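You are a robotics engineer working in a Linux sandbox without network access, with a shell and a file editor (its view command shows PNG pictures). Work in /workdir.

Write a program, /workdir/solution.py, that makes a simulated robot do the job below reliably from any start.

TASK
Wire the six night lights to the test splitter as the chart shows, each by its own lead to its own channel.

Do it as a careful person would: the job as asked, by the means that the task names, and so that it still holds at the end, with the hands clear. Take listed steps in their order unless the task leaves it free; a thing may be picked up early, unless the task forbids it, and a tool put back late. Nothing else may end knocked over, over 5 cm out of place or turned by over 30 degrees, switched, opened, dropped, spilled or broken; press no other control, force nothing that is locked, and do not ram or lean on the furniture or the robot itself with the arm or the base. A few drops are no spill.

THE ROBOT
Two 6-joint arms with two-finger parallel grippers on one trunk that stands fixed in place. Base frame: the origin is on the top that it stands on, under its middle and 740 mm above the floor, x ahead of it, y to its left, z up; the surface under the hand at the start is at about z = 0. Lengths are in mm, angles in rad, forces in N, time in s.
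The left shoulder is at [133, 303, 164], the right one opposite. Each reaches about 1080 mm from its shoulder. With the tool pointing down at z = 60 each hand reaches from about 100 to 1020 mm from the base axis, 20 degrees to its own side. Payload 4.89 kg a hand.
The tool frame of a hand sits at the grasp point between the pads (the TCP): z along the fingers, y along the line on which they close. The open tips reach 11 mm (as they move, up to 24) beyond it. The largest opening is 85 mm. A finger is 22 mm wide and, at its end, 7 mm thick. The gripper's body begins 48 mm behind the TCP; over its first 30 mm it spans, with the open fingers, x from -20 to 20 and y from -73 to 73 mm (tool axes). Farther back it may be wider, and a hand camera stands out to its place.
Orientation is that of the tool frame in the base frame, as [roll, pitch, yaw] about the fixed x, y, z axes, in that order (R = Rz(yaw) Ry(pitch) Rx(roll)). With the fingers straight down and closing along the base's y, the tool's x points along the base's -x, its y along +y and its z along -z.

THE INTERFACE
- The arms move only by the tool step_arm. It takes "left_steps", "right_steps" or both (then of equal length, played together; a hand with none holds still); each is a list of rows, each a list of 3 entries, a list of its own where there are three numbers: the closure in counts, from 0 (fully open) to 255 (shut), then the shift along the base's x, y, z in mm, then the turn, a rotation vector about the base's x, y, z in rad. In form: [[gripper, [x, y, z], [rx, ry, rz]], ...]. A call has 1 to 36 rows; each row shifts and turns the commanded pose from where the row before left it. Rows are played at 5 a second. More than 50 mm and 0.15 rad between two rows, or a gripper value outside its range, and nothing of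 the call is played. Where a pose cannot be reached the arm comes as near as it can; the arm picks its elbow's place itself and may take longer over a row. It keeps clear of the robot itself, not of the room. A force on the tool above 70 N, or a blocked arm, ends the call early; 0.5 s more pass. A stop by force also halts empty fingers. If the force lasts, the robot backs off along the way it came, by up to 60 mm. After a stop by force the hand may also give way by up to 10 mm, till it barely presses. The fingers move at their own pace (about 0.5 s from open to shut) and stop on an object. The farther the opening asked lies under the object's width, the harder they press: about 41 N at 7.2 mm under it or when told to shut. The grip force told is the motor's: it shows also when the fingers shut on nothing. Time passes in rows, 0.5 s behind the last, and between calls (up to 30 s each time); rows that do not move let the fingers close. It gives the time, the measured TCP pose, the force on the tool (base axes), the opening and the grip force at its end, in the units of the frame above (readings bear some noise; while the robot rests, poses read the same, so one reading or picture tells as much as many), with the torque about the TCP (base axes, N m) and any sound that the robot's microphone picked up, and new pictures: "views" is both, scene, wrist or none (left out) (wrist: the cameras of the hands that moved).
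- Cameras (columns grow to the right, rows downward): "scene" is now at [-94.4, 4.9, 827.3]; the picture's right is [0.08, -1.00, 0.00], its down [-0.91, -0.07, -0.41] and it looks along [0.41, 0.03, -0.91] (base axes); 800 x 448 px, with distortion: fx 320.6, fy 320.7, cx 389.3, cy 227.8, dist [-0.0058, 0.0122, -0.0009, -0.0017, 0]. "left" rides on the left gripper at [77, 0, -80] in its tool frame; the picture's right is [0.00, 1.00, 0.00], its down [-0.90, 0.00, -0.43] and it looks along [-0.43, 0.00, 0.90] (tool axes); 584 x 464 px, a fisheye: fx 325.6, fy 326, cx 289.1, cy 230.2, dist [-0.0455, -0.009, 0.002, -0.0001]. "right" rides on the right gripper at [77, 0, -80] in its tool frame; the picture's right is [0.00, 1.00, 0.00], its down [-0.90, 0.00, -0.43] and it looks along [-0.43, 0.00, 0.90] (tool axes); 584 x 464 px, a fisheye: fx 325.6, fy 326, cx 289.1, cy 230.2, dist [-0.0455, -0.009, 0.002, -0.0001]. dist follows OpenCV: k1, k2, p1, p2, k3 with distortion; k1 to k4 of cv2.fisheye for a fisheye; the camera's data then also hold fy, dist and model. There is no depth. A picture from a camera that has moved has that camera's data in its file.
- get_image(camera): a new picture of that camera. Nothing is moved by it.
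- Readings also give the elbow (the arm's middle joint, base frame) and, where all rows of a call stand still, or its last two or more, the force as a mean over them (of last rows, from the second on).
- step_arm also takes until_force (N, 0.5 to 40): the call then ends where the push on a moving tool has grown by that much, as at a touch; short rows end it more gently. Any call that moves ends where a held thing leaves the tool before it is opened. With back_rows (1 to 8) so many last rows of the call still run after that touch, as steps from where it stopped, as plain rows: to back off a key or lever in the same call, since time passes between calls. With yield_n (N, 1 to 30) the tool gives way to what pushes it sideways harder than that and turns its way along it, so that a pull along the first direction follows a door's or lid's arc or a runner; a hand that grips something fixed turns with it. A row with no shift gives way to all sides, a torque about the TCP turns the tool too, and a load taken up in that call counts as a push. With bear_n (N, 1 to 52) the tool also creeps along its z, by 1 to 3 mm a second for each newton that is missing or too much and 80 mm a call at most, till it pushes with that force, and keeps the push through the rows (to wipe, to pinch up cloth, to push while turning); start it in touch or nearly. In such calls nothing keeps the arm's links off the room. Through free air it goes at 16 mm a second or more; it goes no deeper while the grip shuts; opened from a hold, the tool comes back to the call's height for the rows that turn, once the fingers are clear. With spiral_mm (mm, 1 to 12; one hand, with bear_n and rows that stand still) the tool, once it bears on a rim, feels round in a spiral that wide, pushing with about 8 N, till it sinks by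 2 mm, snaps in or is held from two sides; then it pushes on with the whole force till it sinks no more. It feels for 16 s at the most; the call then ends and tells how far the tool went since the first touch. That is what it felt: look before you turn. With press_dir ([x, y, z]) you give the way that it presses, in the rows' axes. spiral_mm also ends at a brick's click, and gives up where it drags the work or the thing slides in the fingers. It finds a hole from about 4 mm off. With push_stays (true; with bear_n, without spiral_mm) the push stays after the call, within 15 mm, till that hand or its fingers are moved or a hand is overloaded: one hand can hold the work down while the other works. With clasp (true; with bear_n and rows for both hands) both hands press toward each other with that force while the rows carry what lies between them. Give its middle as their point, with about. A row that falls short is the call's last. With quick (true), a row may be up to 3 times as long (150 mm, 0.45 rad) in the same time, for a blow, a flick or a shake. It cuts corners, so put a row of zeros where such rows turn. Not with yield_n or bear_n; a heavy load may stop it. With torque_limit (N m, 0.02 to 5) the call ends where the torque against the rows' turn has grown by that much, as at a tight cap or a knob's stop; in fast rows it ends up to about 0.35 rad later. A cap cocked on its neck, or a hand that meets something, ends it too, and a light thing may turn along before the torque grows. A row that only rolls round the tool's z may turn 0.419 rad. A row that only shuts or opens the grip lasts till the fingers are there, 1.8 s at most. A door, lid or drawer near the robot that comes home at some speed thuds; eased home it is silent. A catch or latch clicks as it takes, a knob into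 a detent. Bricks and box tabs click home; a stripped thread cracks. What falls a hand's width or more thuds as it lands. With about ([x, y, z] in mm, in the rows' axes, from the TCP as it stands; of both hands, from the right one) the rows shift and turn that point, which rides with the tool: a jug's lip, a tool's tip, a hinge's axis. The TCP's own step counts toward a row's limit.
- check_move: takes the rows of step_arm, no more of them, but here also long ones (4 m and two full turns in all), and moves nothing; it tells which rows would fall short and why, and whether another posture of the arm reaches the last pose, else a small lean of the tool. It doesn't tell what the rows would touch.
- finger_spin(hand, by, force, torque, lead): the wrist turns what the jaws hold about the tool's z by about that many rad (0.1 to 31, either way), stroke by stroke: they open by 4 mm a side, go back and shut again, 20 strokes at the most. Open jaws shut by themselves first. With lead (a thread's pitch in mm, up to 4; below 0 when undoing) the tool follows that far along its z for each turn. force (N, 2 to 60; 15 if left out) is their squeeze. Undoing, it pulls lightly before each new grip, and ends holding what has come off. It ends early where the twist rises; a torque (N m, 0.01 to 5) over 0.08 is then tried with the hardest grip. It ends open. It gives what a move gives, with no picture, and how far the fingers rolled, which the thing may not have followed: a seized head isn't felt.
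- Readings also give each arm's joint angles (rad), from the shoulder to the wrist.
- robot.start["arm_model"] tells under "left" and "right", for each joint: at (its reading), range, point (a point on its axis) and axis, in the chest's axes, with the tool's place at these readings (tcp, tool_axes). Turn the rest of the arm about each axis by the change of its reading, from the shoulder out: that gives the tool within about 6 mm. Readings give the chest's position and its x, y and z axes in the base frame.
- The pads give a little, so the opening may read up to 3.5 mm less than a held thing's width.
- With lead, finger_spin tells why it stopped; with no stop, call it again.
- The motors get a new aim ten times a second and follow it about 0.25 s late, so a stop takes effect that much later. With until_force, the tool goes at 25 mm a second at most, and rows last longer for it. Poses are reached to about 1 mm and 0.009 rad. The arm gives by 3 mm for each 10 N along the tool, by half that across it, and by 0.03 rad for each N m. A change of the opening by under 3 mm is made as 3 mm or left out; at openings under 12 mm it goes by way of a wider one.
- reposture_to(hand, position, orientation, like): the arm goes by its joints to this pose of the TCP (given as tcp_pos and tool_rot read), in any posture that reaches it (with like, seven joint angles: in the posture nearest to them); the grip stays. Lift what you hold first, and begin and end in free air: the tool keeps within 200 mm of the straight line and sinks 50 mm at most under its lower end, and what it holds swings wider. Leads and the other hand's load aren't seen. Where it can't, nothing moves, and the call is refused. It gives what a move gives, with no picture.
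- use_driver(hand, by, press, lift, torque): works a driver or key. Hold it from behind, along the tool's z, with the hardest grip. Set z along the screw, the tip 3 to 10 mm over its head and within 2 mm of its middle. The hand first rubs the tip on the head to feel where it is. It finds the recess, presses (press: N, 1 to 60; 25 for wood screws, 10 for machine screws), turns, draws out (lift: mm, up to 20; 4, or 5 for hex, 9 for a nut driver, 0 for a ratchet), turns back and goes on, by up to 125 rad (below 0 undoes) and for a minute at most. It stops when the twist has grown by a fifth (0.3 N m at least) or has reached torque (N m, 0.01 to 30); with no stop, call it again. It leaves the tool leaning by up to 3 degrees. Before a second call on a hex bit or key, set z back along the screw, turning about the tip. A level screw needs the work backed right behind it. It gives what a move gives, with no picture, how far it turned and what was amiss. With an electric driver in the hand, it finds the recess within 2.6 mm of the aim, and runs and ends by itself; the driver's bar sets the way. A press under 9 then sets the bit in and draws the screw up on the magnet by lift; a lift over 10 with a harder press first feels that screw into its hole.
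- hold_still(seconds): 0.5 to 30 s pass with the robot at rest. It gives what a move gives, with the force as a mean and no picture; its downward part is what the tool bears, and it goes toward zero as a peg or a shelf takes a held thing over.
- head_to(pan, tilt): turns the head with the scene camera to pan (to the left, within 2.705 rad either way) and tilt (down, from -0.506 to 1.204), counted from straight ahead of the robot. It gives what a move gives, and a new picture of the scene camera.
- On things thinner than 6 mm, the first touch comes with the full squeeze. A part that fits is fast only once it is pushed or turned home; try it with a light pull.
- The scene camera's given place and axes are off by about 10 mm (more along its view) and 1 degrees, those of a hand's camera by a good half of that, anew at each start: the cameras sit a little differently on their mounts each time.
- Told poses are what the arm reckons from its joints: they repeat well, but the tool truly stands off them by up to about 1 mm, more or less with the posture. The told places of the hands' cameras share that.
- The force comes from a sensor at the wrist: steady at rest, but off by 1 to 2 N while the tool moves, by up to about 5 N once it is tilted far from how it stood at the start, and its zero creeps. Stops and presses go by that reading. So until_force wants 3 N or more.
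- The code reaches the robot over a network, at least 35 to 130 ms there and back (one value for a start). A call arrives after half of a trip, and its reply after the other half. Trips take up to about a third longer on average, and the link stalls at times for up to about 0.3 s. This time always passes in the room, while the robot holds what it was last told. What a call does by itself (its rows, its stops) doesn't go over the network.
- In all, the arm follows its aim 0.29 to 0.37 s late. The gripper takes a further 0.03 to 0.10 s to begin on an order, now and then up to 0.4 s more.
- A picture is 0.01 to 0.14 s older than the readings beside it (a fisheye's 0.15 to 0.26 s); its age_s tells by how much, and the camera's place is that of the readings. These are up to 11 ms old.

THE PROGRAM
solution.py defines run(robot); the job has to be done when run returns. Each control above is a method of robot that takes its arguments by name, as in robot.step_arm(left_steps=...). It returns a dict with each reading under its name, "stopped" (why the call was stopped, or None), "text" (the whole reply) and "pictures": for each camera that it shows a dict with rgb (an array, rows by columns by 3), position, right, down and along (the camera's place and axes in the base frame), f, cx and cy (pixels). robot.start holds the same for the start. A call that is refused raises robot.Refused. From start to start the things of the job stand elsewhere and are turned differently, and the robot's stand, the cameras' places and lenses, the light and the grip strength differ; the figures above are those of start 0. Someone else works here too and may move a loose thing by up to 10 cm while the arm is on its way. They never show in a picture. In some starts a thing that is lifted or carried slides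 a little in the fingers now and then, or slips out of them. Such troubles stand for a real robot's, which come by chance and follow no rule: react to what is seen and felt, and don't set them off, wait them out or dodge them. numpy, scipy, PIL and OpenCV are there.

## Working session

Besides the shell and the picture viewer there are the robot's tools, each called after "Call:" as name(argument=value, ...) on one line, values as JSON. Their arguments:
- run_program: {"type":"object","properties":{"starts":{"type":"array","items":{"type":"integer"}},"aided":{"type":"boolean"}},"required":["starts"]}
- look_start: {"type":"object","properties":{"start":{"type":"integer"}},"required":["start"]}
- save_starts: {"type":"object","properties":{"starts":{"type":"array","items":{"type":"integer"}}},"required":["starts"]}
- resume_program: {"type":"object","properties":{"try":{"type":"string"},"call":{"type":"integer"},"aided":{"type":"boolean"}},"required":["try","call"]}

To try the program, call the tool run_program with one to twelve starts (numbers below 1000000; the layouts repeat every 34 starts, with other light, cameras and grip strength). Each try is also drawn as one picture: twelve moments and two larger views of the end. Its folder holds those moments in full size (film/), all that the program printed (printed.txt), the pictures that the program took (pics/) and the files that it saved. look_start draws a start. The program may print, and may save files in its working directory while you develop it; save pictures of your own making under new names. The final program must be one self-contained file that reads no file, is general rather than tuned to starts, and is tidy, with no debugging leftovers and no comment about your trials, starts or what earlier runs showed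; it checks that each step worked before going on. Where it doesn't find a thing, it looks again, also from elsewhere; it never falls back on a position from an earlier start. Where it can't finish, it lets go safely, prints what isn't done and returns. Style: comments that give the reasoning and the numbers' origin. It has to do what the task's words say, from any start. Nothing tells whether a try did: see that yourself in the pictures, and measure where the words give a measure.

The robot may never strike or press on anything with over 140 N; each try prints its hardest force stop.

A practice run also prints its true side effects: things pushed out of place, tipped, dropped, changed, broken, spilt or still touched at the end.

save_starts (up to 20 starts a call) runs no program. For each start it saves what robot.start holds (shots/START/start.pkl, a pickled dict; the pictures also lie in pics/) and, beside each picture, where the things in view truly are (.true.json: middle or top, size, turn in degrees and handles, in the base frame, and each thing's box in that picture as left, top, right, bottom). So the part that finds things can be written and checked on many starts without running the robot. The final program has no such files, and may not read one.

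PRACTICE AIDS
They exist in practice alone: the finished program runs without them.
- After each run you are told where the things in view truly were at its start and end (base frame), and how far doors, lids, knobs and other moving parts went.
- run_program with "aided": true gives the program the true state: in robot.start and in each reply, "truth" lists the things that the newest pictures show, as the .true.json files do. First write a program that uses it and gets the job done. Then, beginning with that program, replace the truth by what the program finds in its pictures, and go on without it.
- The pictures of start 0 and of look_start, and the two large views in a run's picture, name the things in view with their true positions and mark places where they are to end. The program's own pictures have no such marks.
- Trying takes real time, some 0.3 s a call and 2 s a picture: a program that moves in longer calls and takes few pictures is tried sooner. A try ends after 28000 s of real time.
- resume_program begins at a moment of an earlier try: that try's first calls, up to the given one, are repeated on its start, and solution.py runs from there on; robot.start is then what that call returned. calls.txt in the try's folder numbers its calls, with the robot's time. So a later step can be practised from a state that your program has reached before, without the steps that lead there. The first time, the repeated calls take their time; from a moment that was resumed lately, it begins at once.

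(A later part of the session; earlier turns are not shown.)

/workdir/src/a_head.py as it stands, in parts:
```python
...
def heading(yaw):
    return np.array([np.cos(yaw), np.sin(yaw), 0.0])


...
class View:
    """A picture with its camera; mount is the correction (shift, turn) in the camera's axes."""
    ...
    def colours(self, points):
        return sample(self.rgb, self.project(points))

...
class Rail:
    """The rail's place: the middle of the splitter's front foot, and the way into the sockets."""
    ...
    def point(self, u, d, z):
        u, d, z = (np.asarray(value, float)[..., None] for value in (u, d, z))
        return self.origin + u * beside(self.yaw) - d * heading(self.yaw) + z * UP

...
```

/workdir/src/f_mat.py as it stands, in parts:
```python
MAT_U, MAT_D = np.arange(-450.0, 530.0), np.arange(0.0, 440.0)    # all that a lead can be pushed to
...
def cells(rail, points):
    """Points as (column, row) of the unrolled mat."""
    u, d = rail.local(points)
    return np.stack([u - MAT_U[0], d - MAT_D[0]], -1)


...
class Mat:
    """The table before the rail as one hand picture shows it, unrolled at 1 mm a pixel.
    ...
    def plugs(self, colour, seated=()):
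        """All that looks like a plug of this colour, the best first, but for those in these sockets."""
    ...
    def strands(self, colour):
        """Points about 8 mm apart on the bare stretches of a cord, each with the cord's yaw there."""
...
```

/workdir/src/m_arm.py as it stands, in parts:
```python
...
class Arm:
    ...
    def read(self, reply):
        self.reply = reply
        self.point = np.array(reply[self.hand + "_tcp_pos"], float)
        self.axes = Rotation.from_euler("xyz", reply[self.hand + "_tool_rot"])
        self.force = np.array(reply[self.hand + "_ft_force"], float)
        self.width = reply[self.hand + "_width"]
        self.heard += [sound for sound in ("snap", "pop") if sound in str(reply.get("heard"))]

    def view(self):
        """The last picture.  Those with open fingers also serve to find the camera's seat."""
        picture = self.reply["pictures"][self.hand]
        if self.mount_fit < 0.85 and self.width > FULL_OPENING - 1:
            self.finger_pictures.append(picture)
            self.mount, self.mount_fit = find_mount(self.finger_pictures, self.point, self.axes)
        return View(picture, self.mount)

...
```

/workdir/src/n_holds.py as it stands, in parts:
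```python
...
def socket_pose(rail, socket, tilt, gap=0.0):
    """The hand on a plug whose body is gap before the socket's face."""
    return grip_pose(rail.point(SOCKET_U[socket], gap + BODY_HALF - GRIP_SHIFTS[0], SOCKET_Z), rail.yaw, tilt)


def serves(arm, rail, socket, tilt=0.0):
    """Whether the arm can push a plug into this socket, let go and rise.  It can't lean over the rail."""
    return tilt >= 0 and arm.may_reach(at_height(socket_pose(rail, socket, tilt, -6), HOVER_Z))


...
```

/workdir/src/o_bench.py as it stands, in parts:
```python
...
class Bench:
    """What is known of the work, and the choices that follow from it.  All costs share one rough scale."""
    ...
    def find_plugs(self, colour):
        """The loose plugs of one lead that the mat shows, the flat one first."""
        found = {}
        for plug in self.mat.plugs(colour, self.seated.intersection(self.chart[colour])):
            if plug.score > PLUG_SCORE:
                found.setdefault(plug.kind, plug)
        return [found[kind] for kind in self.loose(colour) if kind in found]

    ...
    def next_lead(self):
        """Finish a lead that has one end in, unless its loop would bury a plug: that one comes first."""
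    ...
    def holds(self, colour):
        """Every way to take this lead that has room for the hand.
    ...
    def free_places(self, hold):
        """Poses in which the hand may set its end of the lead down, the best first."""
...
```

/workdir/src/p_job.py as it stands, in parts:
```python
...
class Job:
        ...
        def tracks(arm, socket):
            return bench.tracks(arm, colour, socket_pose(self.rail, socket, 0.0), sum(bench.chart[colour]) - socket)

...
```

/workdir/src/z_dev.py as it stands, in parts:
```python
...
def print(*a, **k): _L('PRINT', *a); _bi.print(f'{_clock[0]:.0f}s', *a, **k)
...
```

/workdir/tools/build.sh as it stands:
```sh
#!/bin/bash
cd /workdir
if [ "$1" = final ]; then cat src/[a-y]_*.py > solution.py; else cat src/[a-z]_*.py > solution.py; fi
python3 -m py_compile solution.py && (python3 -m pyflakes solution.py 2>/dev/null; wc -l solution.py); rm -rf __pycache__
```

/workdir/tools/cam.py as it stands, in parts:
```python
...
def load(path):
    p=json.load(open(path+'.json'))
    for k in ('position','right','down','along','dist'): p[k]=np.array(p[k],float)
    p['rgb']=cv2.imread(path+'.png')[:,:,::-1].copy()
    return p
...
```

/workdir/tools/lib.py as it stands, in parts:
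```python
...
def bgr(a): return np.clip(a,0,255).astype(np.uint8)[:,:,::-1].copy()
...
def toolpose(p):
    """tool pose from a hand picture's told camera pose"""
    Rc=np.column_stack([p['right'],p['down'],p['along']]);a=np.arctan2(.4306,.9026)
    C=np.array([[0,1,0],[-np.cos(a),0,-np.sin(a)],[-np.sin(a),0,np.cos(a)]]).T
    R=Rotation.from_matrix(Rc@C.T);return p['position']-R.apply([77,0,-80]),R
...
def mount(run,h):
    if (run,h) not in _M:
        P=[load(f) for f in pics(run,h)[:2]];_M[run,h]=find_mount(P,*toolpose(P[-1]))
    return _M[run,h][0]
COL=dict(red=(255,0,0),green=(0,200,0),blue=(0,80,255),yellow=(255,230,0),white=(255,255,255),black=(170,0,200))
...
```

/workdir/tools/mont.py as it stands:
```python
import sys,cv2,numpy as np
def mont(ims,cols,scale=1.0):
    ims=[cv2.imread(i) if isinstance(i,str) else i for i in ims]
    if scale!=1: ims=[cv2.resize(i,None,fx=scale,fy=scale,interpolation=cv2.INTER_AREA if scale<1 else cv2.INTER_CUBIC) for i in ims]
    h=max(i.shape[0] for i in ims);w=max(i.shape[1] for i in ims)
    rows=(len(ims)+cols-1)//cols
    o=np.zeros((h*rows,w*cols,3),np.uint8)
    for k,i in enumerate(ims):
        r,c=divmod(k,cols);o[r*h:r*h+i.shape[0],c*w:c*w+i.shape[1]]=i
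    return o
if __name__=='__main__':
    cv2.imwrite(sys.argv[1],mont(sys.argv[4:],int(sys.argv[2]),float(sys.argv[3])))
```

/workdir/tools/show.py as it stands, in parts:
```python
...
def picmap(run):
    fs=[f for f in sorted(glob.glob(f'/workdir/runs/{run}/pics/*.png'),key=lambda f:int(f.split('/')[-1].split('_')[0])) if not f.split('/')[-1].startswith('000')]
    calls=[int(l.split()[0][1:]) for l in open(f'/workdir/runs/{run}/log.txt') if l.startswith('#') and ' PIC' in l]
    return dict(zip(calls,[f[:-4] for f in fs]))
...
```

```bash
cd /workdir && cat src/p_job.py
```

```text
STAGE_GAP = 12.0           # from this far off, the socket shows past the held plug's tip
# Aims about a socket's middle (sideways, up).  The arm lands about 0.5 mm off, anew each time; a
# flat plug finds its way from 1 mm sideways and 1.5 mm in height; one that has slid hangs low.
SEARCH = ((0, 0), (0, 0), (0, 1.8), (0, -1.8), (1.2, 0), (-1.2, 0), (0, 3.6))
MAX_TRIES = 36


class Job:
    def __init__(self, robot):
        self.robot = robot
        self.arms = [Arm(robot, "left"), Arm(robot, "right")]
        self.bench, self.rail, self.focus = None, None, -70.0

    def give_way_to(self, arm):
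        for other in self.arms:
            if other is not arm:
                other.park()

    def look_from(self, arm, target):
        """Take this arm's open hand to a pose for a picture; None if it can't go."""
        self.give_way_to(arm)
        way = arm.way_to(target)
        if not arm.can_reach(*way):
            return None
        arm.set_opening(FULL_OPENING)
        arm.parked = False
        arm.move(*way, look=True)
        return arm.view()

    def get_bearings(self):
        """Read the chart and find the rail with the head, then measure the rail with a hand."""
        for arm in self.arms:
            arm.park()
        chart = None
        for pan, tilt in ((0.45, 1.05), (0.0, 1.05), (0.8, 0.95), (-0.4, 1.05)):
            view = View(self.robot.head_to(pan=pan, tilt=tilt)["pictures"]["scene"])
            rough = find_rail(view)
            chart = chart or read_chart(view, rough)
            if not chart:
                continue
            # Leaning back, the hand sees the sockets past its fingertips from well before the face.
            for u, arm in itertools.product((0, -90, -180, 120), self.arms[::-1]):
                target = pose(rough.point(u, 70, 115), rough.yaw, np.radians(20))
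                close = arm.may_reach(target, 10) and self.look_from(arm, target)
                self.rail = close and fit_rail(close, rough)
                if self.rail:
                    self.bench = Bench(self.arms, self.rail, chart)
                    return
        raise Setback("the rail and its chart weren't found")

    def scan(self, arm, target):
        """Bring the mat up to date from this pose; False if the arm can't go there."""
        view = arm.may_reach(target) and self.look_from(arm, target)
        if view:
            self.bench.mat = Mat(view, self.rail, arm.finger_tips(), self.bench.mat)
        return bool(view)

    def survey(self, colours, most):
        """Look from high up, from the focus outward, till a plug of each of these leads is known."""
        stations = [(abs(u - self.focus) + 500 * arm.parked + 2 * (d - 100), arm,
                     pose(self.rail.point(u, d, 280), self.rail.yaw, np.radians(-15)))
                    for u, d in ((-200, 100), (-70, 100), (70, 100), (220, 100), (-150, 220), (150, 220))
                    for arm in self.arms]
        for _, arm, target in sorted(stations, key=lambda station: station[0]):
            if self.scan(arm, target):
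                for colour in colours:
                    self.bench.plugs[colour] = self.bench.find_plugs(colour) or self.bench.plugs[colour]
                most -= 1
                if most == 0 or all(self.bench.plugs[colour] for colour in colours):
                    return

    def plan(self, colour, loyalty):
        """The best hold on this lead that its arm really reaches, with the way on from there.

        loyalty favours the hold that the hand is over already.
        """
        bench = self.bench
        second = len(bench.loose(colour)) == 1

        @functools.cache
        def tracks(arm, socket):
            return bench.tracks(arm, colour, socket_pose(self.rail, socket, 0.0), sum(bench.chart[colour]) - socket)

        def is_laid(hold):
            return not second or hold.socket in bench.seated

        def cost(hold):
            laying = 0
            if hold.socket is not None and is_laid(hold):
                laying = min([track.cost - 3 for track in tracks(hold.arm, hold.socket)[:1]] + [15])
            return hold.cost + laying - loyalty * hold.is_under_hand()

        for hold in sorted(bench.holds(colour), key=cost)[:30]:
            arm, tilt = hold.arm, hold.pose[4]
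            self.give_way_to(arm)
            taking = [*arm.way_to(hold.hover), hold.pose, at_height(hold.pose, CARRY_Z)]
            if not arm.can_reach(*taking):
                continue
            if hold.socket is None:
                choices = [(end, track) for end in bench.free_places(hold)[:9:2]
                           for track in bench.tracks(arm, colour, end, bench.socket(colour, "round"))[:1] + [None]]
                choices.sort(key=lambda choice: choice[1] is None)
            else:
                laid = tracks(arm, hold.socket)[:6] if is_laid(hold) else []
                choices = [(socket_pose(self.rail, hold.socket, tilt, -6), track) for track in laid + [None]]
            for end, track in choices:
                lift = [arm.within_reach(at_height(hold.pose, z)) for z in (220, 350, HANG_Z)] if track else []
                lay = track.poses(arm) if track else []
                if arm.can_reach(*taking, *lift, *lay[::2], at_height(end, HOVER_Z), end):
                    hold.lift, hold.lay, hold.end = lift + lay[:1], lay[1:], end
                    return hold
        raise Setback(f"no hold on the {colour} lead is in reach")

    def close_in(self, colour):
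        """Someone may move a lead meanwhile, so a hold on it counts only once seen from right over it."""
        bench = self.bench
        if not bench.plugs[colour]:
            self.survey([colour], 4)
        hold = self.plan(colour, 0)
        for look in range(5):
            if hold.socket in bench.seated:
                self.look_from(hold.arm, hold.hover)
                return hold
            if not self.scan(hold.arm, hold.hover):
                break
            self.focus = self.rail.local(hold.point)[0]
            bench.plugs[colour] = bench.find_plugs(colour)
            if hold.plug and not bench.plugs[colour]:
                self.survey([colour], 3)
            hold = self.plan(colour, 2 + 4 * look)
            if hold.is_under_hand():
                return hold
        raise Setback(f"no hold on the {colour} lead was confirmed")

    def advance(self, hold):
        """One step on a lead: put a plug in, or lay the lead where that can be done."""
        arm, bench = hold.arm, self.bench
        self.take(hold)
        # The tip in the tool frame.  Closing has put it midway between the pads.
        tip = hold.plug and arm.axes.inv().apply(hold.plug.centre + TIP_END * heading(hold.plug.yaw) - arm.point) * [1, 0, 1]
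        bench.forget(hold.colour)
        refuge = hold.pose
        if hold.socket in bench.seated:
            arm.move(arm.pose() - [*(20 * heading(self.rail.yaw)), 0, 0], step=5)
            bench.seated.remove(hold.socket)
            refuge = (bench.free_places(hold) or [arm.pose()])[0]
        arm.move(at_height(arm.pose(), CARRY_Z), *hold.lift, step=35)
        if hold.lay:
            self.check_grip(hold)
            self.focus = self.rail.local(hold.lay[0][:3])[0]
            arm.move(*hold.lay, step=30)
        if hold.socket is None:
            self.set_down(arm, hold.end)
        elif not self.plug_in(hold, tip):
            self.set_down(arm, refuge)
            raise Setback(f"the {hold.colour} {hold.plug.kind} plug didn't go in")

    def take(self, hold):
        arm = hold.arm
        arm.set_opening(hold.opening)
        # The fingers narrow on the way.  Cords may hang in the air up to the sockets' height.
        arm.move(at_height(hold.pose, HOVER_Z - 20), at_height(hold.pose, hold.pose[2] + 26), step=20)
        arm.feel(hold.pose, 6, 5)
        if arm.point[2] > hold.pose[2] + 3.5:
            raise Setback("a finger came down on something")
        arm.work_fingers(0, look=True)
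        self.check_grip(hold)

    @staticmethod
    def check_grip(hold):
        if not hold.is_held():
            raise Setback(f"the fingers are {hold.arm.width} mm apart, not on the {hold.colour} lead")

    def set_down(self, arm, target):
        arm.move(at_height(arm.pose(), CARRY_Z - 10), at_height(target, CARRY_Z - 10), at_height(target, target[2] + 20), step=35)
        arm.feel(target, 5, 5)
        self.let_go(arm)

    def let_go(self, arm):
        """Open by 3 mm a side, which the next plug in the splitter leaves room for, and rise."""
        if arm.grip == 255:
            arm.work_fingers(max(arm.width + 6, 12))
        arm.rise(HOVER_Z)

    def plug_in(self, hold, tip):
        """Push the held plug in till it snaps, and let go.  False if it won't: the hand is then clear of the socket."""
        arm, rail, ahead = hold.arm, self.rail, heading(self.rail.yaw)

        def tip_at(point):
            return pose(point - tool_axes(rail.yaw, hold.pose[4]).apply(tip), rail.yaw, hold.pose[4])

        def depth():
            return (arm.point + arm.axes.apply(tip) - mouth) @ ahead

        def push(force, **options):
            arm.feel(arm.pose() + [*(30 * ahead), 0, 0], force, 1.5, **options)
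            return "snap" in arm.heard

        mouth = rail.point(SOCKET_U[hold.socket], 0, SOCKET_Z)
        stage = tip_at(mouth - STAGE_GAP * ahead)
        # Coming straight down close to the face, the fingers stay inside the neighbours' cords.
        arm.move(at_height(stage, stage[2] + 28), step=35)
        self.check_grip(hold)
        if arm.feel(stage, 8, 5, look=True) and arm.point[2] > stage[2] + 3:
            return False
        seen = find_socket(arm.view(), rail, hold.socket, 6)
        mouth = mouth if seen is None else seen
        arm.heard.clear()
        for side, up in SEARCH:
            arm.feel(tip_at(mouth + side * beside(rail.yaw) + up * UP - 5 * ahead), 6, 3)
            # Giving way sideways finds the mouth, but under a hard push it would cock the plug.
            home = push(12, yield_n=2) or push(19)
            if home or depth() > 1.5 and (push(27) or depth() > 3 and push(42)):
                self.bench.seated.add(hold.socket)
                self.let_go(arm)
                return True
            arm.move(arm.pose() - [*((depth() + 8) * ahead), 0, 0], step=8)
        return False

    def work(self):
        self.get_bearings()
        bench = self.bench
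        for _ in range(MAX_TRIES):
            if not bench.unfinished():
                break
            colour = hold = None
            try:
                self.survey(bench.unfinished(), 3)
                colour = bench.next_lead()
                hold = self.close_in(colour)
                self.advance(hold)
            except Setback as setback:
                print(f"Trying again: {setback}.")
                if colour:
                    bench.misses[colour].append(hold and hold.point)
                for arm in self.arms:
                    self.let_go(arm)


def run(robot):
    job = Job(robot)
    job.work()
    print("Not done:", job.bench.unfinished())
```

```bash
cd /workdir && cat src/b_rail.py src/c_mount.py src/d_sockets.py src/e_chart.py; cat tools/lib.py tools/show.py tools/ov.py; ls runs
```

```text
def find_rail(view):
    """The rail in a head picture, to about 15 mm: a dark block with three wooden ones a side."""
    step = 3.0
    u, d = np.meshgrid(np.arange(-1100, 1100, step), np.arange(-350, 250, step))
    block_u, block_d = np.meshgrid(np.arange(-420, 421, step), np.arange(-57, 58, step))
    on_top = (block_d < 12) & (block_d > -30)     # tops and front faces, short of the figures
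    lights = on_top & (np.abs(block_u[..., None] - LIGHT_U).min(-1) < 36)
    splitter = (block_d < 15) & (block_d > -52) & (np.abs(block_u) < 95)
    around = ((block_d > 38) | (np.abs(block_u) > 395) & on_top
              | (block_d < -48) & (np.abs(block_u) > 250))
    best = (-np.inf, None)
    for yaw in np.radians(np.arange(-20, 20.1, 1.0)):
        frame = Rail(400.0, 200.0, yaw)
        rgb = view.colours(frame.point(u, d, RAIL_TOP - 4)) + 4
        bright = rgb.sum(-1)
        warmth = np.log(rgb[..., 0] / rgb[..., 2])
        wood = np.clip((warmth - 0.35) / 0.3, 0, 1) * (rgb[..., 0] > 1.15 * rgb[..., 1])
        dark = np.clip(2.0 - 2.5 * bright / np.percentile(bright, 75), 0, 1) * (1 - wood) * (bright > 13)
        score = sum(cv2.matchTemplate(image.astype(np.float32), weights.astype(np.float32), cv2.TM_CCORR)
                    for image, weights in ((wood, lights / lights.sum() - around / around.sum()
                                            - 0.5 * splitter / splitter.sum()),
                                           (dark, 0.5 * splitter / splitter.sum() - 0.3 * around / around.sum())))
        row, column = np.unravel_index(score.argmax(), score.shape)
        if score.max() > best[0]:
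            x, y, _ = frame.point(u[0, column] - block_u[0, 0], d[row, 0] - block_d[0, 0], 0)
            best = (score.max(), Rail(x, y, yaw))
    return best[1]


# The four edges of an open finger's pad that the hand camera sees against the room (tool frame).
PAD_EDGES = np.array([[[11.0, 48.95, 2.0], [11.0, 48.95, 7.0]], [[9.5, 48.2, 10.2], [9.5, 44.0, 10.15]],
                      [[6.5, 42.65, 11.85], [-6.5, 42.65, 11.85]], [[-10.7, 42.45, 6.0], [-10.7, 42.4, -23.0]]])
PAD_MIDDLE = np.array([0.0, 46.0, -5.0])
MOUNT_SPREAD = np.array([3.3, 3.3, 6.6, 0.007, 0.007, 0.007])   # of a hand camera about its told place


def outline_steps(grey, pixels, normals, reach):
    """How far along each normal the picture brightens fastest, and how fast."""
    steps = np.arange(-reach, reach + 0.01, 0.25)
    profile = sample(grey, pixels[:, None] + steps[:, None] * normals[:, None])
    slope = ndimage.gaussian_filter1d(profile, 3.0, axis=1, order=1, mode="nearest")
    peak = np.maximum(slope - 0.6 * slope.max(1, keepdims=True), 0) + 1e-9
    return peak @ steps / peak.sum(1), slope.max(1)


def find_mount(pictures, point, axes):
    """The hand camera's true seat, from where it sees its own open fingers.

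    The fingers stay put in all of an arm's pictures, so each pixel's brightest value gives
    them a light ground.  point and axes are the tool's pose in the last picture.
    """
    grey = np.max([np.asarray(picture["rgb"], np.float32).mean(-1) for picture in pictures], axis=0)
    edges = [np.linspace(*edge, int(norm(edge[1] - edge[0])) + 4) for edge in PAD_EDGES]
    local = np.concatenate([np.stack([line, line + (line[1] - line[0]) / 10, 0 * line + PAD_MIDDLE], 1)
                            for line in edges])
    outline = point + axes.apply(np.concatenate([local, local * [1, -1, 1]]).reshape(-1, 3)).reshape(-1, 3, 3)

    def seen(mount):
        pixels, ahead, middle = np.moveaxis(View(pictures[-1], mount).project(outline), 1, 0)
        normals = (ahead - pixels)[:, ::-1] * [1, -1] / norm(ahead - pixels)[:, None]
        return pixels, normals * np.sign(np.sum(normals * (pixels - middle), 1))[:, None]

    soft = np.sqrt(cv2.GaussianBlur(grey, (0, 0), 1.2))
    shifts = np.mgrid[-50:51:1.5, -50:51:1.5].reshape(2, -1).T
    guesses = []
    for along in np.arange(-21.0, 21.1, 1.5):
        pixels, normals = seen(np.array([0, 0, along, 0, 0, 0]))
        moved = pixels + shifts[:, None]
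        contrast = np.minimum(sample(soft, moved + 2 * normals) - sample(soft, moved - 2 * normals), 3).mean(1)
        guesses.append((contrast.max(), along, pixels + shifts[contrast.argmax()], normals))
    _, along, pixels, normals = max(guesses, key=lambda guess: guess[0])
    mount = np.array([0, 0, along, 0, 0, 0])
    for reach in (5.0, 3.0, 2.5):
        steps, strength = outline_steps(grey, pixels, normals, reach)
        found, weights = pixels + steps[:, None] * normals, np.clip(strength / 2, 0, 1)

        def misses(trial):
            return weights * np.sum((seen(trial)[0] - found) * normals, 1)

        # Neighbouring edge points err together, so each counts as good to only half a pixel.
        mount = least_squares(lambda trial: np.concatenate([np.arctan(2 * misses(trial)), trial / MOUNT_SPREAD]),
                              mount, x_scale=MOUNT_SPREAD).x
        pixels, normals = seen(mount)
    return mount, np.mean((weights > 0.5) & (np.abs(misses(mount)) < 0.7))


FACE_STEP = 0.4           # mm a pixel when the rail's face is unrolled


def socket_pattern(flat):
    """A socket as seen from the front: a dark hole, a thin light rim, and the face around."""
    u, z = np.meshgrid(np.arange(-22, 23) if flat else np.arange(-13, 14), np.arange(-13, 14))
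    u, z = np.abs(u) * FACE_STEP, np.abs(z) * FACE_STEP
    outside = np.maximum(u - 7.0, z - 3.0) if flat else np.hypot(u, z) - 3.0
    rim, hole = np.exp(-(outside / 0.7) ** 2), np.clip(-outside / 0.8, 0, 1)
    return (rim - 0.3 * hole if flat else 0.4 * rim - hole).astype(np.float32)


def face_match(view, rail, u, z, flat):
    """How much each place of the face, on the grid u by z, looks like a socket's middle."""
    pattern = socket_pattern(flat)
    u, z = (line[0] + FACE_STEP * (np.arange(len(line) + size - 1) - size // 2)
            for line, size in ((u, pattern.shape[1]), (z, pattern.shape[0])))
    grey = view.colours(rail.point(u[None], 0, z[:, None])).mean(-1)
    return cv2.matchTemplate(grey, pattern, cv2.TM_CCOEFF_NORMED)


def find_socket(view, rail, socket, reach):
    """A socket's middle, if it shows within reach of where the rail has it."""
    steps = np.arange(-reach, reach, FACE_STEP)
    match = face_match(view, rail, SOCKET_U[socket] + steps, SOCKET_Z + steps, socket < 6)
    if match.max() < 0.6:
        return None
    row, column = ndimage.center_of_mass(np.maximum(match - 0.85 * match.max(), 0))
    on_face = rail.point(SOCKET_U[socket] + FACE_STEP * column - reach, 0, SOCKET_Z + FACE_STEP * row - reach)
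    return view.slide_to_height(on_face, SOCKET_Z)


def fit_rail(view, rough):
    """The rail to under 1 mm, from all the sockets in a hand picture; None if too few show.

    The ports alone would fit one place along as well, so a light's socket has to be among them.
    """
    u, z = np.arange(-420, 420, FACE_STEP), np.arange(SOCKET_Z - 24, SOCKET_Z + 24, FACE_STEP)
    trials = np.mgrid[-40:40:1.0, -5:5:1.0, -0.08:0.08:0.004].reshape(3, -1, 1)
    best = (-np.inf, None)
    for depth in np.arange(-50, 51, 10):
        plane = rough.moved(0, depth)
        eye_u, eye_d = plane.local(view.position)
        socket_d = trials[1] + trials[2] * SOCKET_U
        stretch = eye_d / (eye_d - socket_d)      # along the line of sight, onto the unrolled plane
        pixels = np.stack([eye_u + stretch * (trials[0] + SOCKET_U - eye_u) - u[0],
                           view.position[2] + stretch * (SOCKET_Z - view.position[2]) - z[0]], -1) / FACE_STEP
        score = sum(np.maximum(sample(face_match(view, plane, u, z, flat), pixels[:, part]) - 0.3, 0).sum(1)
                    for flat, part in ((True, slice(6)), (False, slice(6, 12))))
        if score.max() > best[0]:
            best = (score.max(), plane.moved(*trials[:, score.argmax(), 0]))
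    rail = best[1]
    for reach in (3.0, 2.0):
        found = {socket: point for socket in range(12)
                 if (point := find_socket(view, rail, socket, reach)) is not None}
        if len(found) < 5 or max(found) < 6:
            return None
        points = np.array(list(found.values()))
        weights = (150 / norm(points - view.position)[:, None]) ** 2
        rail = Rail(*least_squares(
            lambda place: (weights * (Rail(*place).point(SOCKET_U[list(found)], 0, SOCKET_Z) - points)).ravel(),
            [*rail.origin[:2], rail.yaw], loss="soft_l1", f_scale=0.3).x)
    return rail


CHART_D, CHART_LEAN = -90.0, np.radians(30)      # the chart's foot behind the rail's face, and its slope
# Its six cells (u, up the sheet): channels 1 to 3 down the left, 4 to 6 down the right.
CHART_CELLS = np.array([[u, w] for u in (137.0, -70.0) for w in (224.5, 160.0, 95.5)])
SWATCH_SIZE, ICON_SIZE, ICON_OFFSET = np.array([50, 6]), np.array([32, 32]), np.array([-55.5, 8.0])
# The printed swatches against the paper: log of brightness, of red / green and of blue / green.
SWATCHES = {"red": (-0.9, 1.0, 0.0), "yellow": (-0.4, 0.15, -1.0), "green": (-0.9, -0.7, -0.55),
            "blue": (-0.8, -0.45, 0.6), "black": (-1.5, 0.0, 0.05), "white": (0.0, 0.0, 0.05)}


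def log_colour(rgb):
    """Log of brightness, of red / green and of blue / green; light and shade move only the first."""
    logs = np.log(rgb + 6)
    return np.stack([logs.mean(-1), logs[..., 0] - logs[..., 1], logs[..., 2] - logs[..., 1]], -1)


def read_chart(view, rail):
    """{lead's colour: (channel's socket, light's socket)} from a head picture, or None.

    A swatch names the lead.  An icon has the colour of the figure on its light.
    """
    u, w = np.meshgrid(np.arange(-280.0, 280.0), np.arange(20.0, 340.0))
    sheet = log_colour(view.colours(rail.point(u, CHART_D - w * np.sin(CHART_LEAN), w * np.cos(CHART_LEAN))))
    middle = sheet[60:260, 130:430].reshape(-1, 3)
    paper = np.median(middle[middle[:, 0] > np.median(middle[:, 0])], axis=0)
    sheet -= paper
    swatches, icons = (cv2.blur(sheet, tuple(size)) for size in (SWATCH_SIZE, ICON_SIZE))
    places = CHART_CELLS - [u[0, 0], w[0, 0]] + np.mgrid[-70:71, -40:41].reshape(2, -1).T[:, None]
    ink = norm(sample(swatches, places)).sum(1) + norm(sample(icons, places + ICON_OFFSET)[..., 1:]).sum(1)
    places = places[ink.argmax()]
    unlike = norm(sample(swatches, places)[:, None] - np.array(list(SWATCHES.values())))
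    channels, leads = linear_sum_assignment(unlike)

    tints = sample(icons, places + ICON_OFFSET)[:, 1:]
    grid_u, grid_z = np.mgrid[-25:26, 65:115].reshape(2, -1)
    figures = (log_colour(view.colours(rail.point(LIGHT_U[:, None] + grid_u, FIGURE_D, grid_z))) - paper)[..., 1:]
    # The share of a figure's box in an icon's hue.  The white icon has none and takes the light that is left.
    along = np.einsum("lpc,ic->ilp", figures, tints / norm(tints)[:, None])
    alike = np.mean((along > 0.5) & (along > 0.95 * norm(figures)), axis=-1) * (norm(tints) > 0.15)[:, None]
    lights = linear_sum_assignment(-alike)[1]
    if unlike[channels, leads].max() > 0.9 or np.sort(alike[channels, lights])[1] < 0.1:
        return None
    return {list(SWATCHES)[lead]: (int(channel), 6 + int(light)) for channel, lead, light in zip(channels, leads, lights)}


import glob,sys
sys.path.insert(0,'/workdir/tools')
exec(''.join(open(f).read() for f in sorted(glob.glob('/workdir/src/[a-y]_*.py'))))
from cam import load
from mont import mont
import pickle,json,time,re
np.set_printoptions(precision=2,suppress=True,linewidth=160)
def bgr(a): return np.clip(a,0,255).astype(np.uint8)[:,:,::-1].copy()
def truth(path):
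    return {t['name']:t for t in json.load(open(path+'.true.json'))['things']}
def toolpose(p):
    """tool pose from a hand picture's told camera pose"""
    Rc=np.column_stack([p['right'],p['down'],p['along']]);a=np.arctan2(.4306,.9026)
    C=np.array([[0,1,0],[-np.cos(a),0,-np.sin(a)],[-np.sin(a),0,np.cos(a)]]).T
    R=Rotation.from_matrix(Rc@C.T);return p['position']-R.apply([77,0,-80]),R
def pics(run,h): return [f[:-4] for f in sorted(glob.glob(f'/workdir/runs/{run}/pics/*_{h}.png'))]
_M={}
def mount(run,h):
    if (run,h) not in _M:
        P=[load(f) for f in pics(run,h)[:2]];_M[run,h]=find_mount(P,*toolpose(P[-1]))
    return _M[run,h][0]
COL=dict(red=(255,0,0),green=(0,200,0),blue=(0,80,255),yellow=(255,230,0),white=(255,255,255),black=(170,0,200))
def matof(p,m,rail):
    pt,ax=toolpose(p);return Mat(View(p,m),rail,pt+ax.apply([[11,43,11],[11,-43,11]]))
def showmat(M,plugs=()):
    a=M.view.colours(M.rail.point(MAT_U[None],MAT_D[:,None],6))*(0.35+0.65*M.seen[...,None])
    b=np.zeros_like(a)+50*M.seen[...,None]
    for c,s in M.shares.items(): b+=s[...,None]*np.array(COL[c])
    a,b=bgr(a),bgr(b)
    for p in plugs:
        for part in plug_parts(p.kind,p.centre,p.yaw)[:2]:
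            cv2.polylines(a,[cv2.convexHull(np.round(M.outline(part)*16).astype(np.int32))],True,(255,0,255),1,cv2.LINE_AA,4)
    r,c=np.nonzero(M.seen);sl=np.s_[:r.max()+1,c.min():c.max()+1]
    return a[sl][:,::-1].copy(),b[sl][:,::-1].copy()
"""show.py run cols scale call[@x,y,w,h]... ; run:call also allowed; -1 = last"""
import sys,glob,re
sys.path.insert(0,'/workdir/tools')
from mont import mont
import cv2
def picmap(run):
    fs=[f for f in sorted(glob.glob(f'/workdir/runs/{run}/pics/*.png'),key=lambda f:int(f.split('/')[-1].split('_')[0])) if not f.split('/')[-1].startswith('000')]
    calls=[int(l.split()[0][1:]) for l in open(f'/workdir/runs/{run}/log.txt') if l.startswith('#') and ' PIC' in l]
    return dict(zip(calls,[f[:-4] for f in fs]))
if __name__=='__main__':
    ims=[]
    for n in sys.argv[4:]:
        r=sys.argv[1];crop=None
        if '@' in n: n,crop=n.split('@');crop=list(map(int,crop.split(',')))
        if ':' in n: r,n=n.split(':')
        m=picmap(r);n=max(m) if n=='-1' else int(n)
        i=cv2.imread(m[n]+'.png')
        if crop: i=i[crop[1]:crop[1]+crop[3],crop[0]:crop[0]+crop[2]].copy()
        cv2.putText(i,f'{r[4:]} {n}',(5,14),0,0.45,(255,0,255),1);ims.append(i)
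    cv2.imwrite('/workdir/v/m.png',mont(ims,int(sys.argv[2]),float(sys.argv[3])))
"""overview pictures of a run, unrolled: ov.py run cols scale [first] [count]"""
import sys,re
exec(open('/workdir/tools/lib.py').read())
from show import picmap
def railof(run):
    t=open(f'/workdir/runs/{run}/log.txt').read()
    return Rail(*map(float,re.findall(r'fit_rail +-> Rail\((.*?)\)',t)[-1].split(',')))
def unroll(f,rail,umin=-420,umax=420,dmax=330):
    v=View(load(f));u,d=np.meshgrid(np.arange(umax,umin,-1.),np.arange(-10,dmax,1.))
    return bgr(v.colours(rail.point(u,d,6)))
if __name__=='__main__':
    run=sys.argv[1];m=picmap(run);rail=railof(run);ims=[];acted=True
    for l in open(f'/workdir/runs/{run}/log.txt'):
        if 'work_fingers' in l: acted=True
        if ' PIC' in l and 'overviews' in l and acted:
            n=int(l.split()[0][1:]);i=unroll(m[n],rail);cv2.putText(i,f'{n}',(5,320),0,0.8,(255,0,255),2);ims.append(i);acted=False
    a=int(sys.argv[4]) if len(sys.argv)>4 else 0;c=int(sys.argv[5]) if len(sys.argv)>5 else 12
    print(len(ims));cv2.imwrite('/workdir/v/m.png',mont(ims[a:a+c],int(sys.argv[2]),float(sys.argv[3])))
003_start0
004_start0
005_start0
006_start0
007_start0
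008_start13
008_start16
008_start2
008_start26
008_start5
008_start7
009_start0
010_start0
010_start13
010_start2
010_start26
010_start5
010_start7
011_start0
011_start13
011_start5
012_start13
```

```bash
cd /workdir && sed -i "s/'overviews' in l/('overviews' in l or 'survey' in l)/" tools/ov.py && cat > tools/t_bench.py <<'EOF'
exec(open('/workdir/tools/lib.py').read())
from show import picmap
import re
run=sys.argv[1]
t=open(f'/workdir/runs/{run}/log.txt').read()
rail=Rail(*map(float,re.findall(r'fit_rail +-> Rail\((.*?)\)',t)[-1].split(',')))
m=picmap(run)
n=[int(l.split()[0][1:]) for l in t.splitlines() if ' PIC' in l and ('overviews' in l or 'survey' in l)]
print(n[:4],[m[k] for k in n[:4]])
st=pickle.load(open(f'/workdir/shots/{run.split("start")[1]}/start.pkl','rb'))
class R: start=st
arms=[Arm(R,'left'),Arm(R,'right')]
chart={'blue':(0,8),'black':(1,6),'red':(2,7),'green':(3,11),'yellow':(4,9),'white':(5,10)}
b=Bench(arms,rail,chart)
for k in n[:2]:
    p=load(m[k]);h=m[k].split('_')[-1];pt,ax=toolpose(p)
    t0=time.time();b.mat=Mat(View(p,mount(run,h)),rail,pt+ax.apply([[11,43,11],[11,-43,11]]),b.mat);print('mat',time.time()-t0)
    t0=time.time()
    for c in chart: b.plugs[c]=b.find_plugs(c) or b.plugs[c]
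    print('plugs',time.time()-t0,{c:[(p.kind,round(float(p.score),2)) for p in b.plugs[c]] for c in chart})
print(b.next_lead())
a=bgr(b.mat.view.colours(rail.point(MAT_U[None],MAT_D[:,None],6)))
for c in chart:
    t0=time.time();H=b.holds(c);t1=time.time()
    H.sort(key=lambda h:h.cost)
    print(c,len(H),round(t1-t0,2),[(h.arm.hand,h.plug and h.plug.kind,h.socket,round(h.cost,1)) for h in H[:3]])
    for pt,yaw in b.mat.strands(c):
        q=cells(rail,np.array([pt-3*heading(yaw),pt+3*heading(yaw)]));cv2.line(a,*[tuple(map(int,x)) for x in q],(255,0,255),1)
    for arm in arms:
        if serves(arm,rail,chart[c][0]):
            t0=time.time();T=b.tracks(arm,c,socket_pose(rail,chart[c][0],0),chart[c][1]);print('   ',arm.hand,len(T),round(time.time()-t0,2),[round(x.cost,1) for x in T[:3]])
            if T: cv2.polylines(a,[cells(rail,T[0].points).astype(np.int32)],False,COL[c][::-1],1)
    if H:
        t0=time.time();print('    free',len(b.free_places(H[0])),round(time.time()-t0,2))
cv2.imwrite('v/m.png',cv2.resize(a[:,::-1],None,fx=1.4,fy=1.4))
EOF
python3 tools/t_bench.py 010_start0
```

```text
[7, 9, 26, 43] ['/workdir/runs/010_start0/pics/010_right', '/workdir/runs/010_start0/pics/013_right', '/workdir/runs/010_start0/pics/034_right', '/workdir/runs/010_start0/pics/056_right']
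mat 0.8065395355224609
plugs 2.263119697570801 {'blue': [('flat', 0.79), ('round', 0.83)], 'black': [('flat', 0.76), ('round', 0.77)], 'red': [('flat', 0.83), ('round', 0.75)], 'green': [('flat', 0.82), ('round', 0.8)], 'yellow': [('flat', 0.74), ('round', 0.8)], 'white': [('flat', 0.81), ('round', 0.86)]}
mat 0.28255176544189453
plugs 2.651015281677246 {'blue': [('flat', 0.71), ('round', 0.78)], 'black': [('flat', 0.77), ('round', 0.77)], 'red': [('flat', 0.83), ('round', 0.8)], 'green': [('flat', 0.83), ('round', 0.81)], 'yellow': [('flat', 0.71), ('round', 0.78)], 'white': [('flat', 0.8), ('round', 0.85)]}
black
blue 629 0.24 [('left', 'flat', 0, np.float64(0.0)), ('right', 'flat', 0, np.float64(0.0)), ('left', 'flat', 0, np.float64(0.4))]
    left 38 0.09 [np.float64(3.4), np.float64(4.9), np.float64(4.9)]
    right 36 0.09 [np.float64(4.9), np.float64(5.0), np.float64(5.9)]
    free 107 0.11
black 760 0.26 [('left', 'flat', 1, np.float64(0.0)), ('right', 'flat', 1, np.float64(0.0)), ('left', 'flat', 1, np.float64(0.4))]
    left 42 0.09 [np.float64(2.3), np.float64(3.3), np.float64(3.6)]
    right 39 0.09 [np.float64(3.6), np.float64(6.7), np.float64(9.6)]
    free 107 0.11
red 374 0.15 [('right', 'round', 7, np.float64(6.0)), ('right', 'round', 7, np.float64(6.4)), ('right', 'round', 7, np.float64(6.4))]
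    left 44 0.09 [np.float64(3.1), np.float64(3.2), np.float64(3.3)]
    right 42 0.09 [np.float64(3.2), np.float64(3.3), np.float64(3.4)]
    free 130 0.11
green 526 0.21 [('right', 'flat', 3, np.float64(0.0)), ('right', 'flat', 3, np.float64(0.4)), ('right', 'flat', 3, np.float64(0.4))]
    left 50 0.09 [np.float64(3.8), np.float64(4.2), np.float64(5.6)]
    right 45 0.09 [np.float64(3.8), np.float64(4.2), np.float64(5.6)]
    free 130 0.11
yellow 609 0.22 [('left', 'flat', 4, np.float64(0.0)), ('right', 'flat', 4, np.float64(0.0)), ('left', 'flat', 4, np.float64(0.4))]
    left 51 0.1 [np.float64(2.4), np.float64(2.6), np.float64(2.6)]
    right 47 0.09 [np.float64(2.4), np.float64(2.6), np.float64(2.6)]
    free 107 0.1
white 678 0.23 [('left', 'flat', 5, np.float64(0.0)), ('right', 'flat', 5, np.float64(0.0)), ('left', 'flat', 5, np.float64(0.4))]
    left 48 0.09 [np.float64(2.6), np.float64(2.9), np.float64(2.9)]
    right 43 0.09 [np.float64(2.6), np.float64(2.9), np.float64(2.9)]
    free 107 0.11
```

View /workdir/v/m.png

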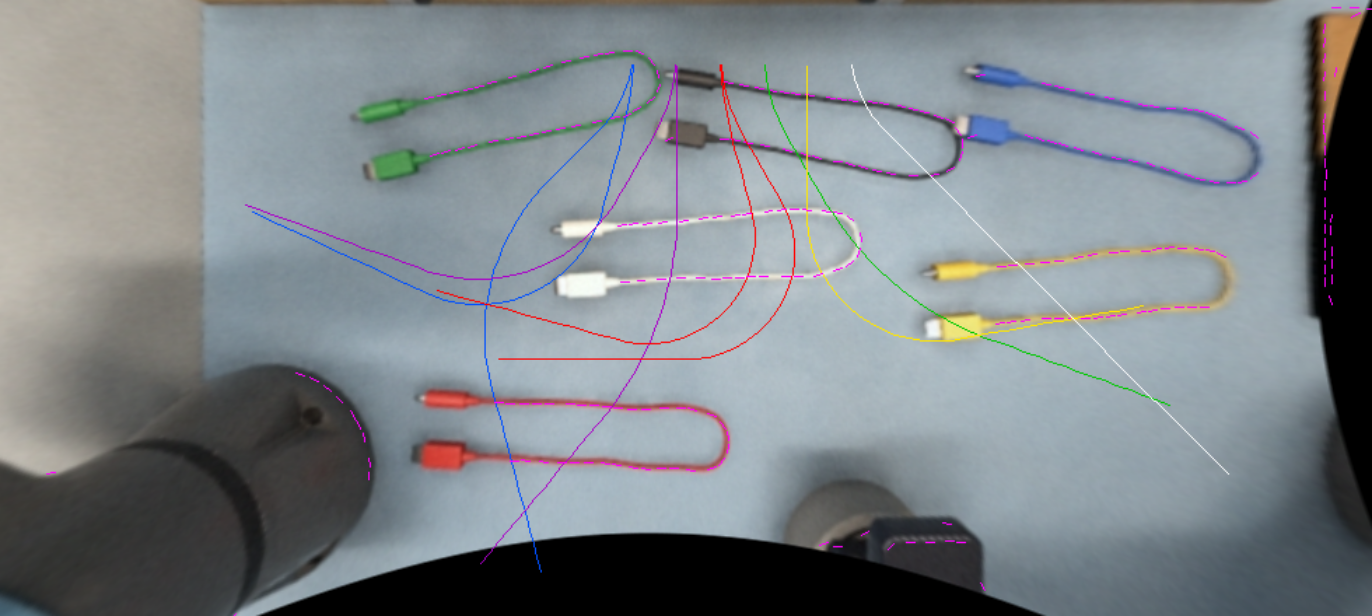

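```bash
cd /workdir && tools/build.sh
```

```text
1227 solution.py
```

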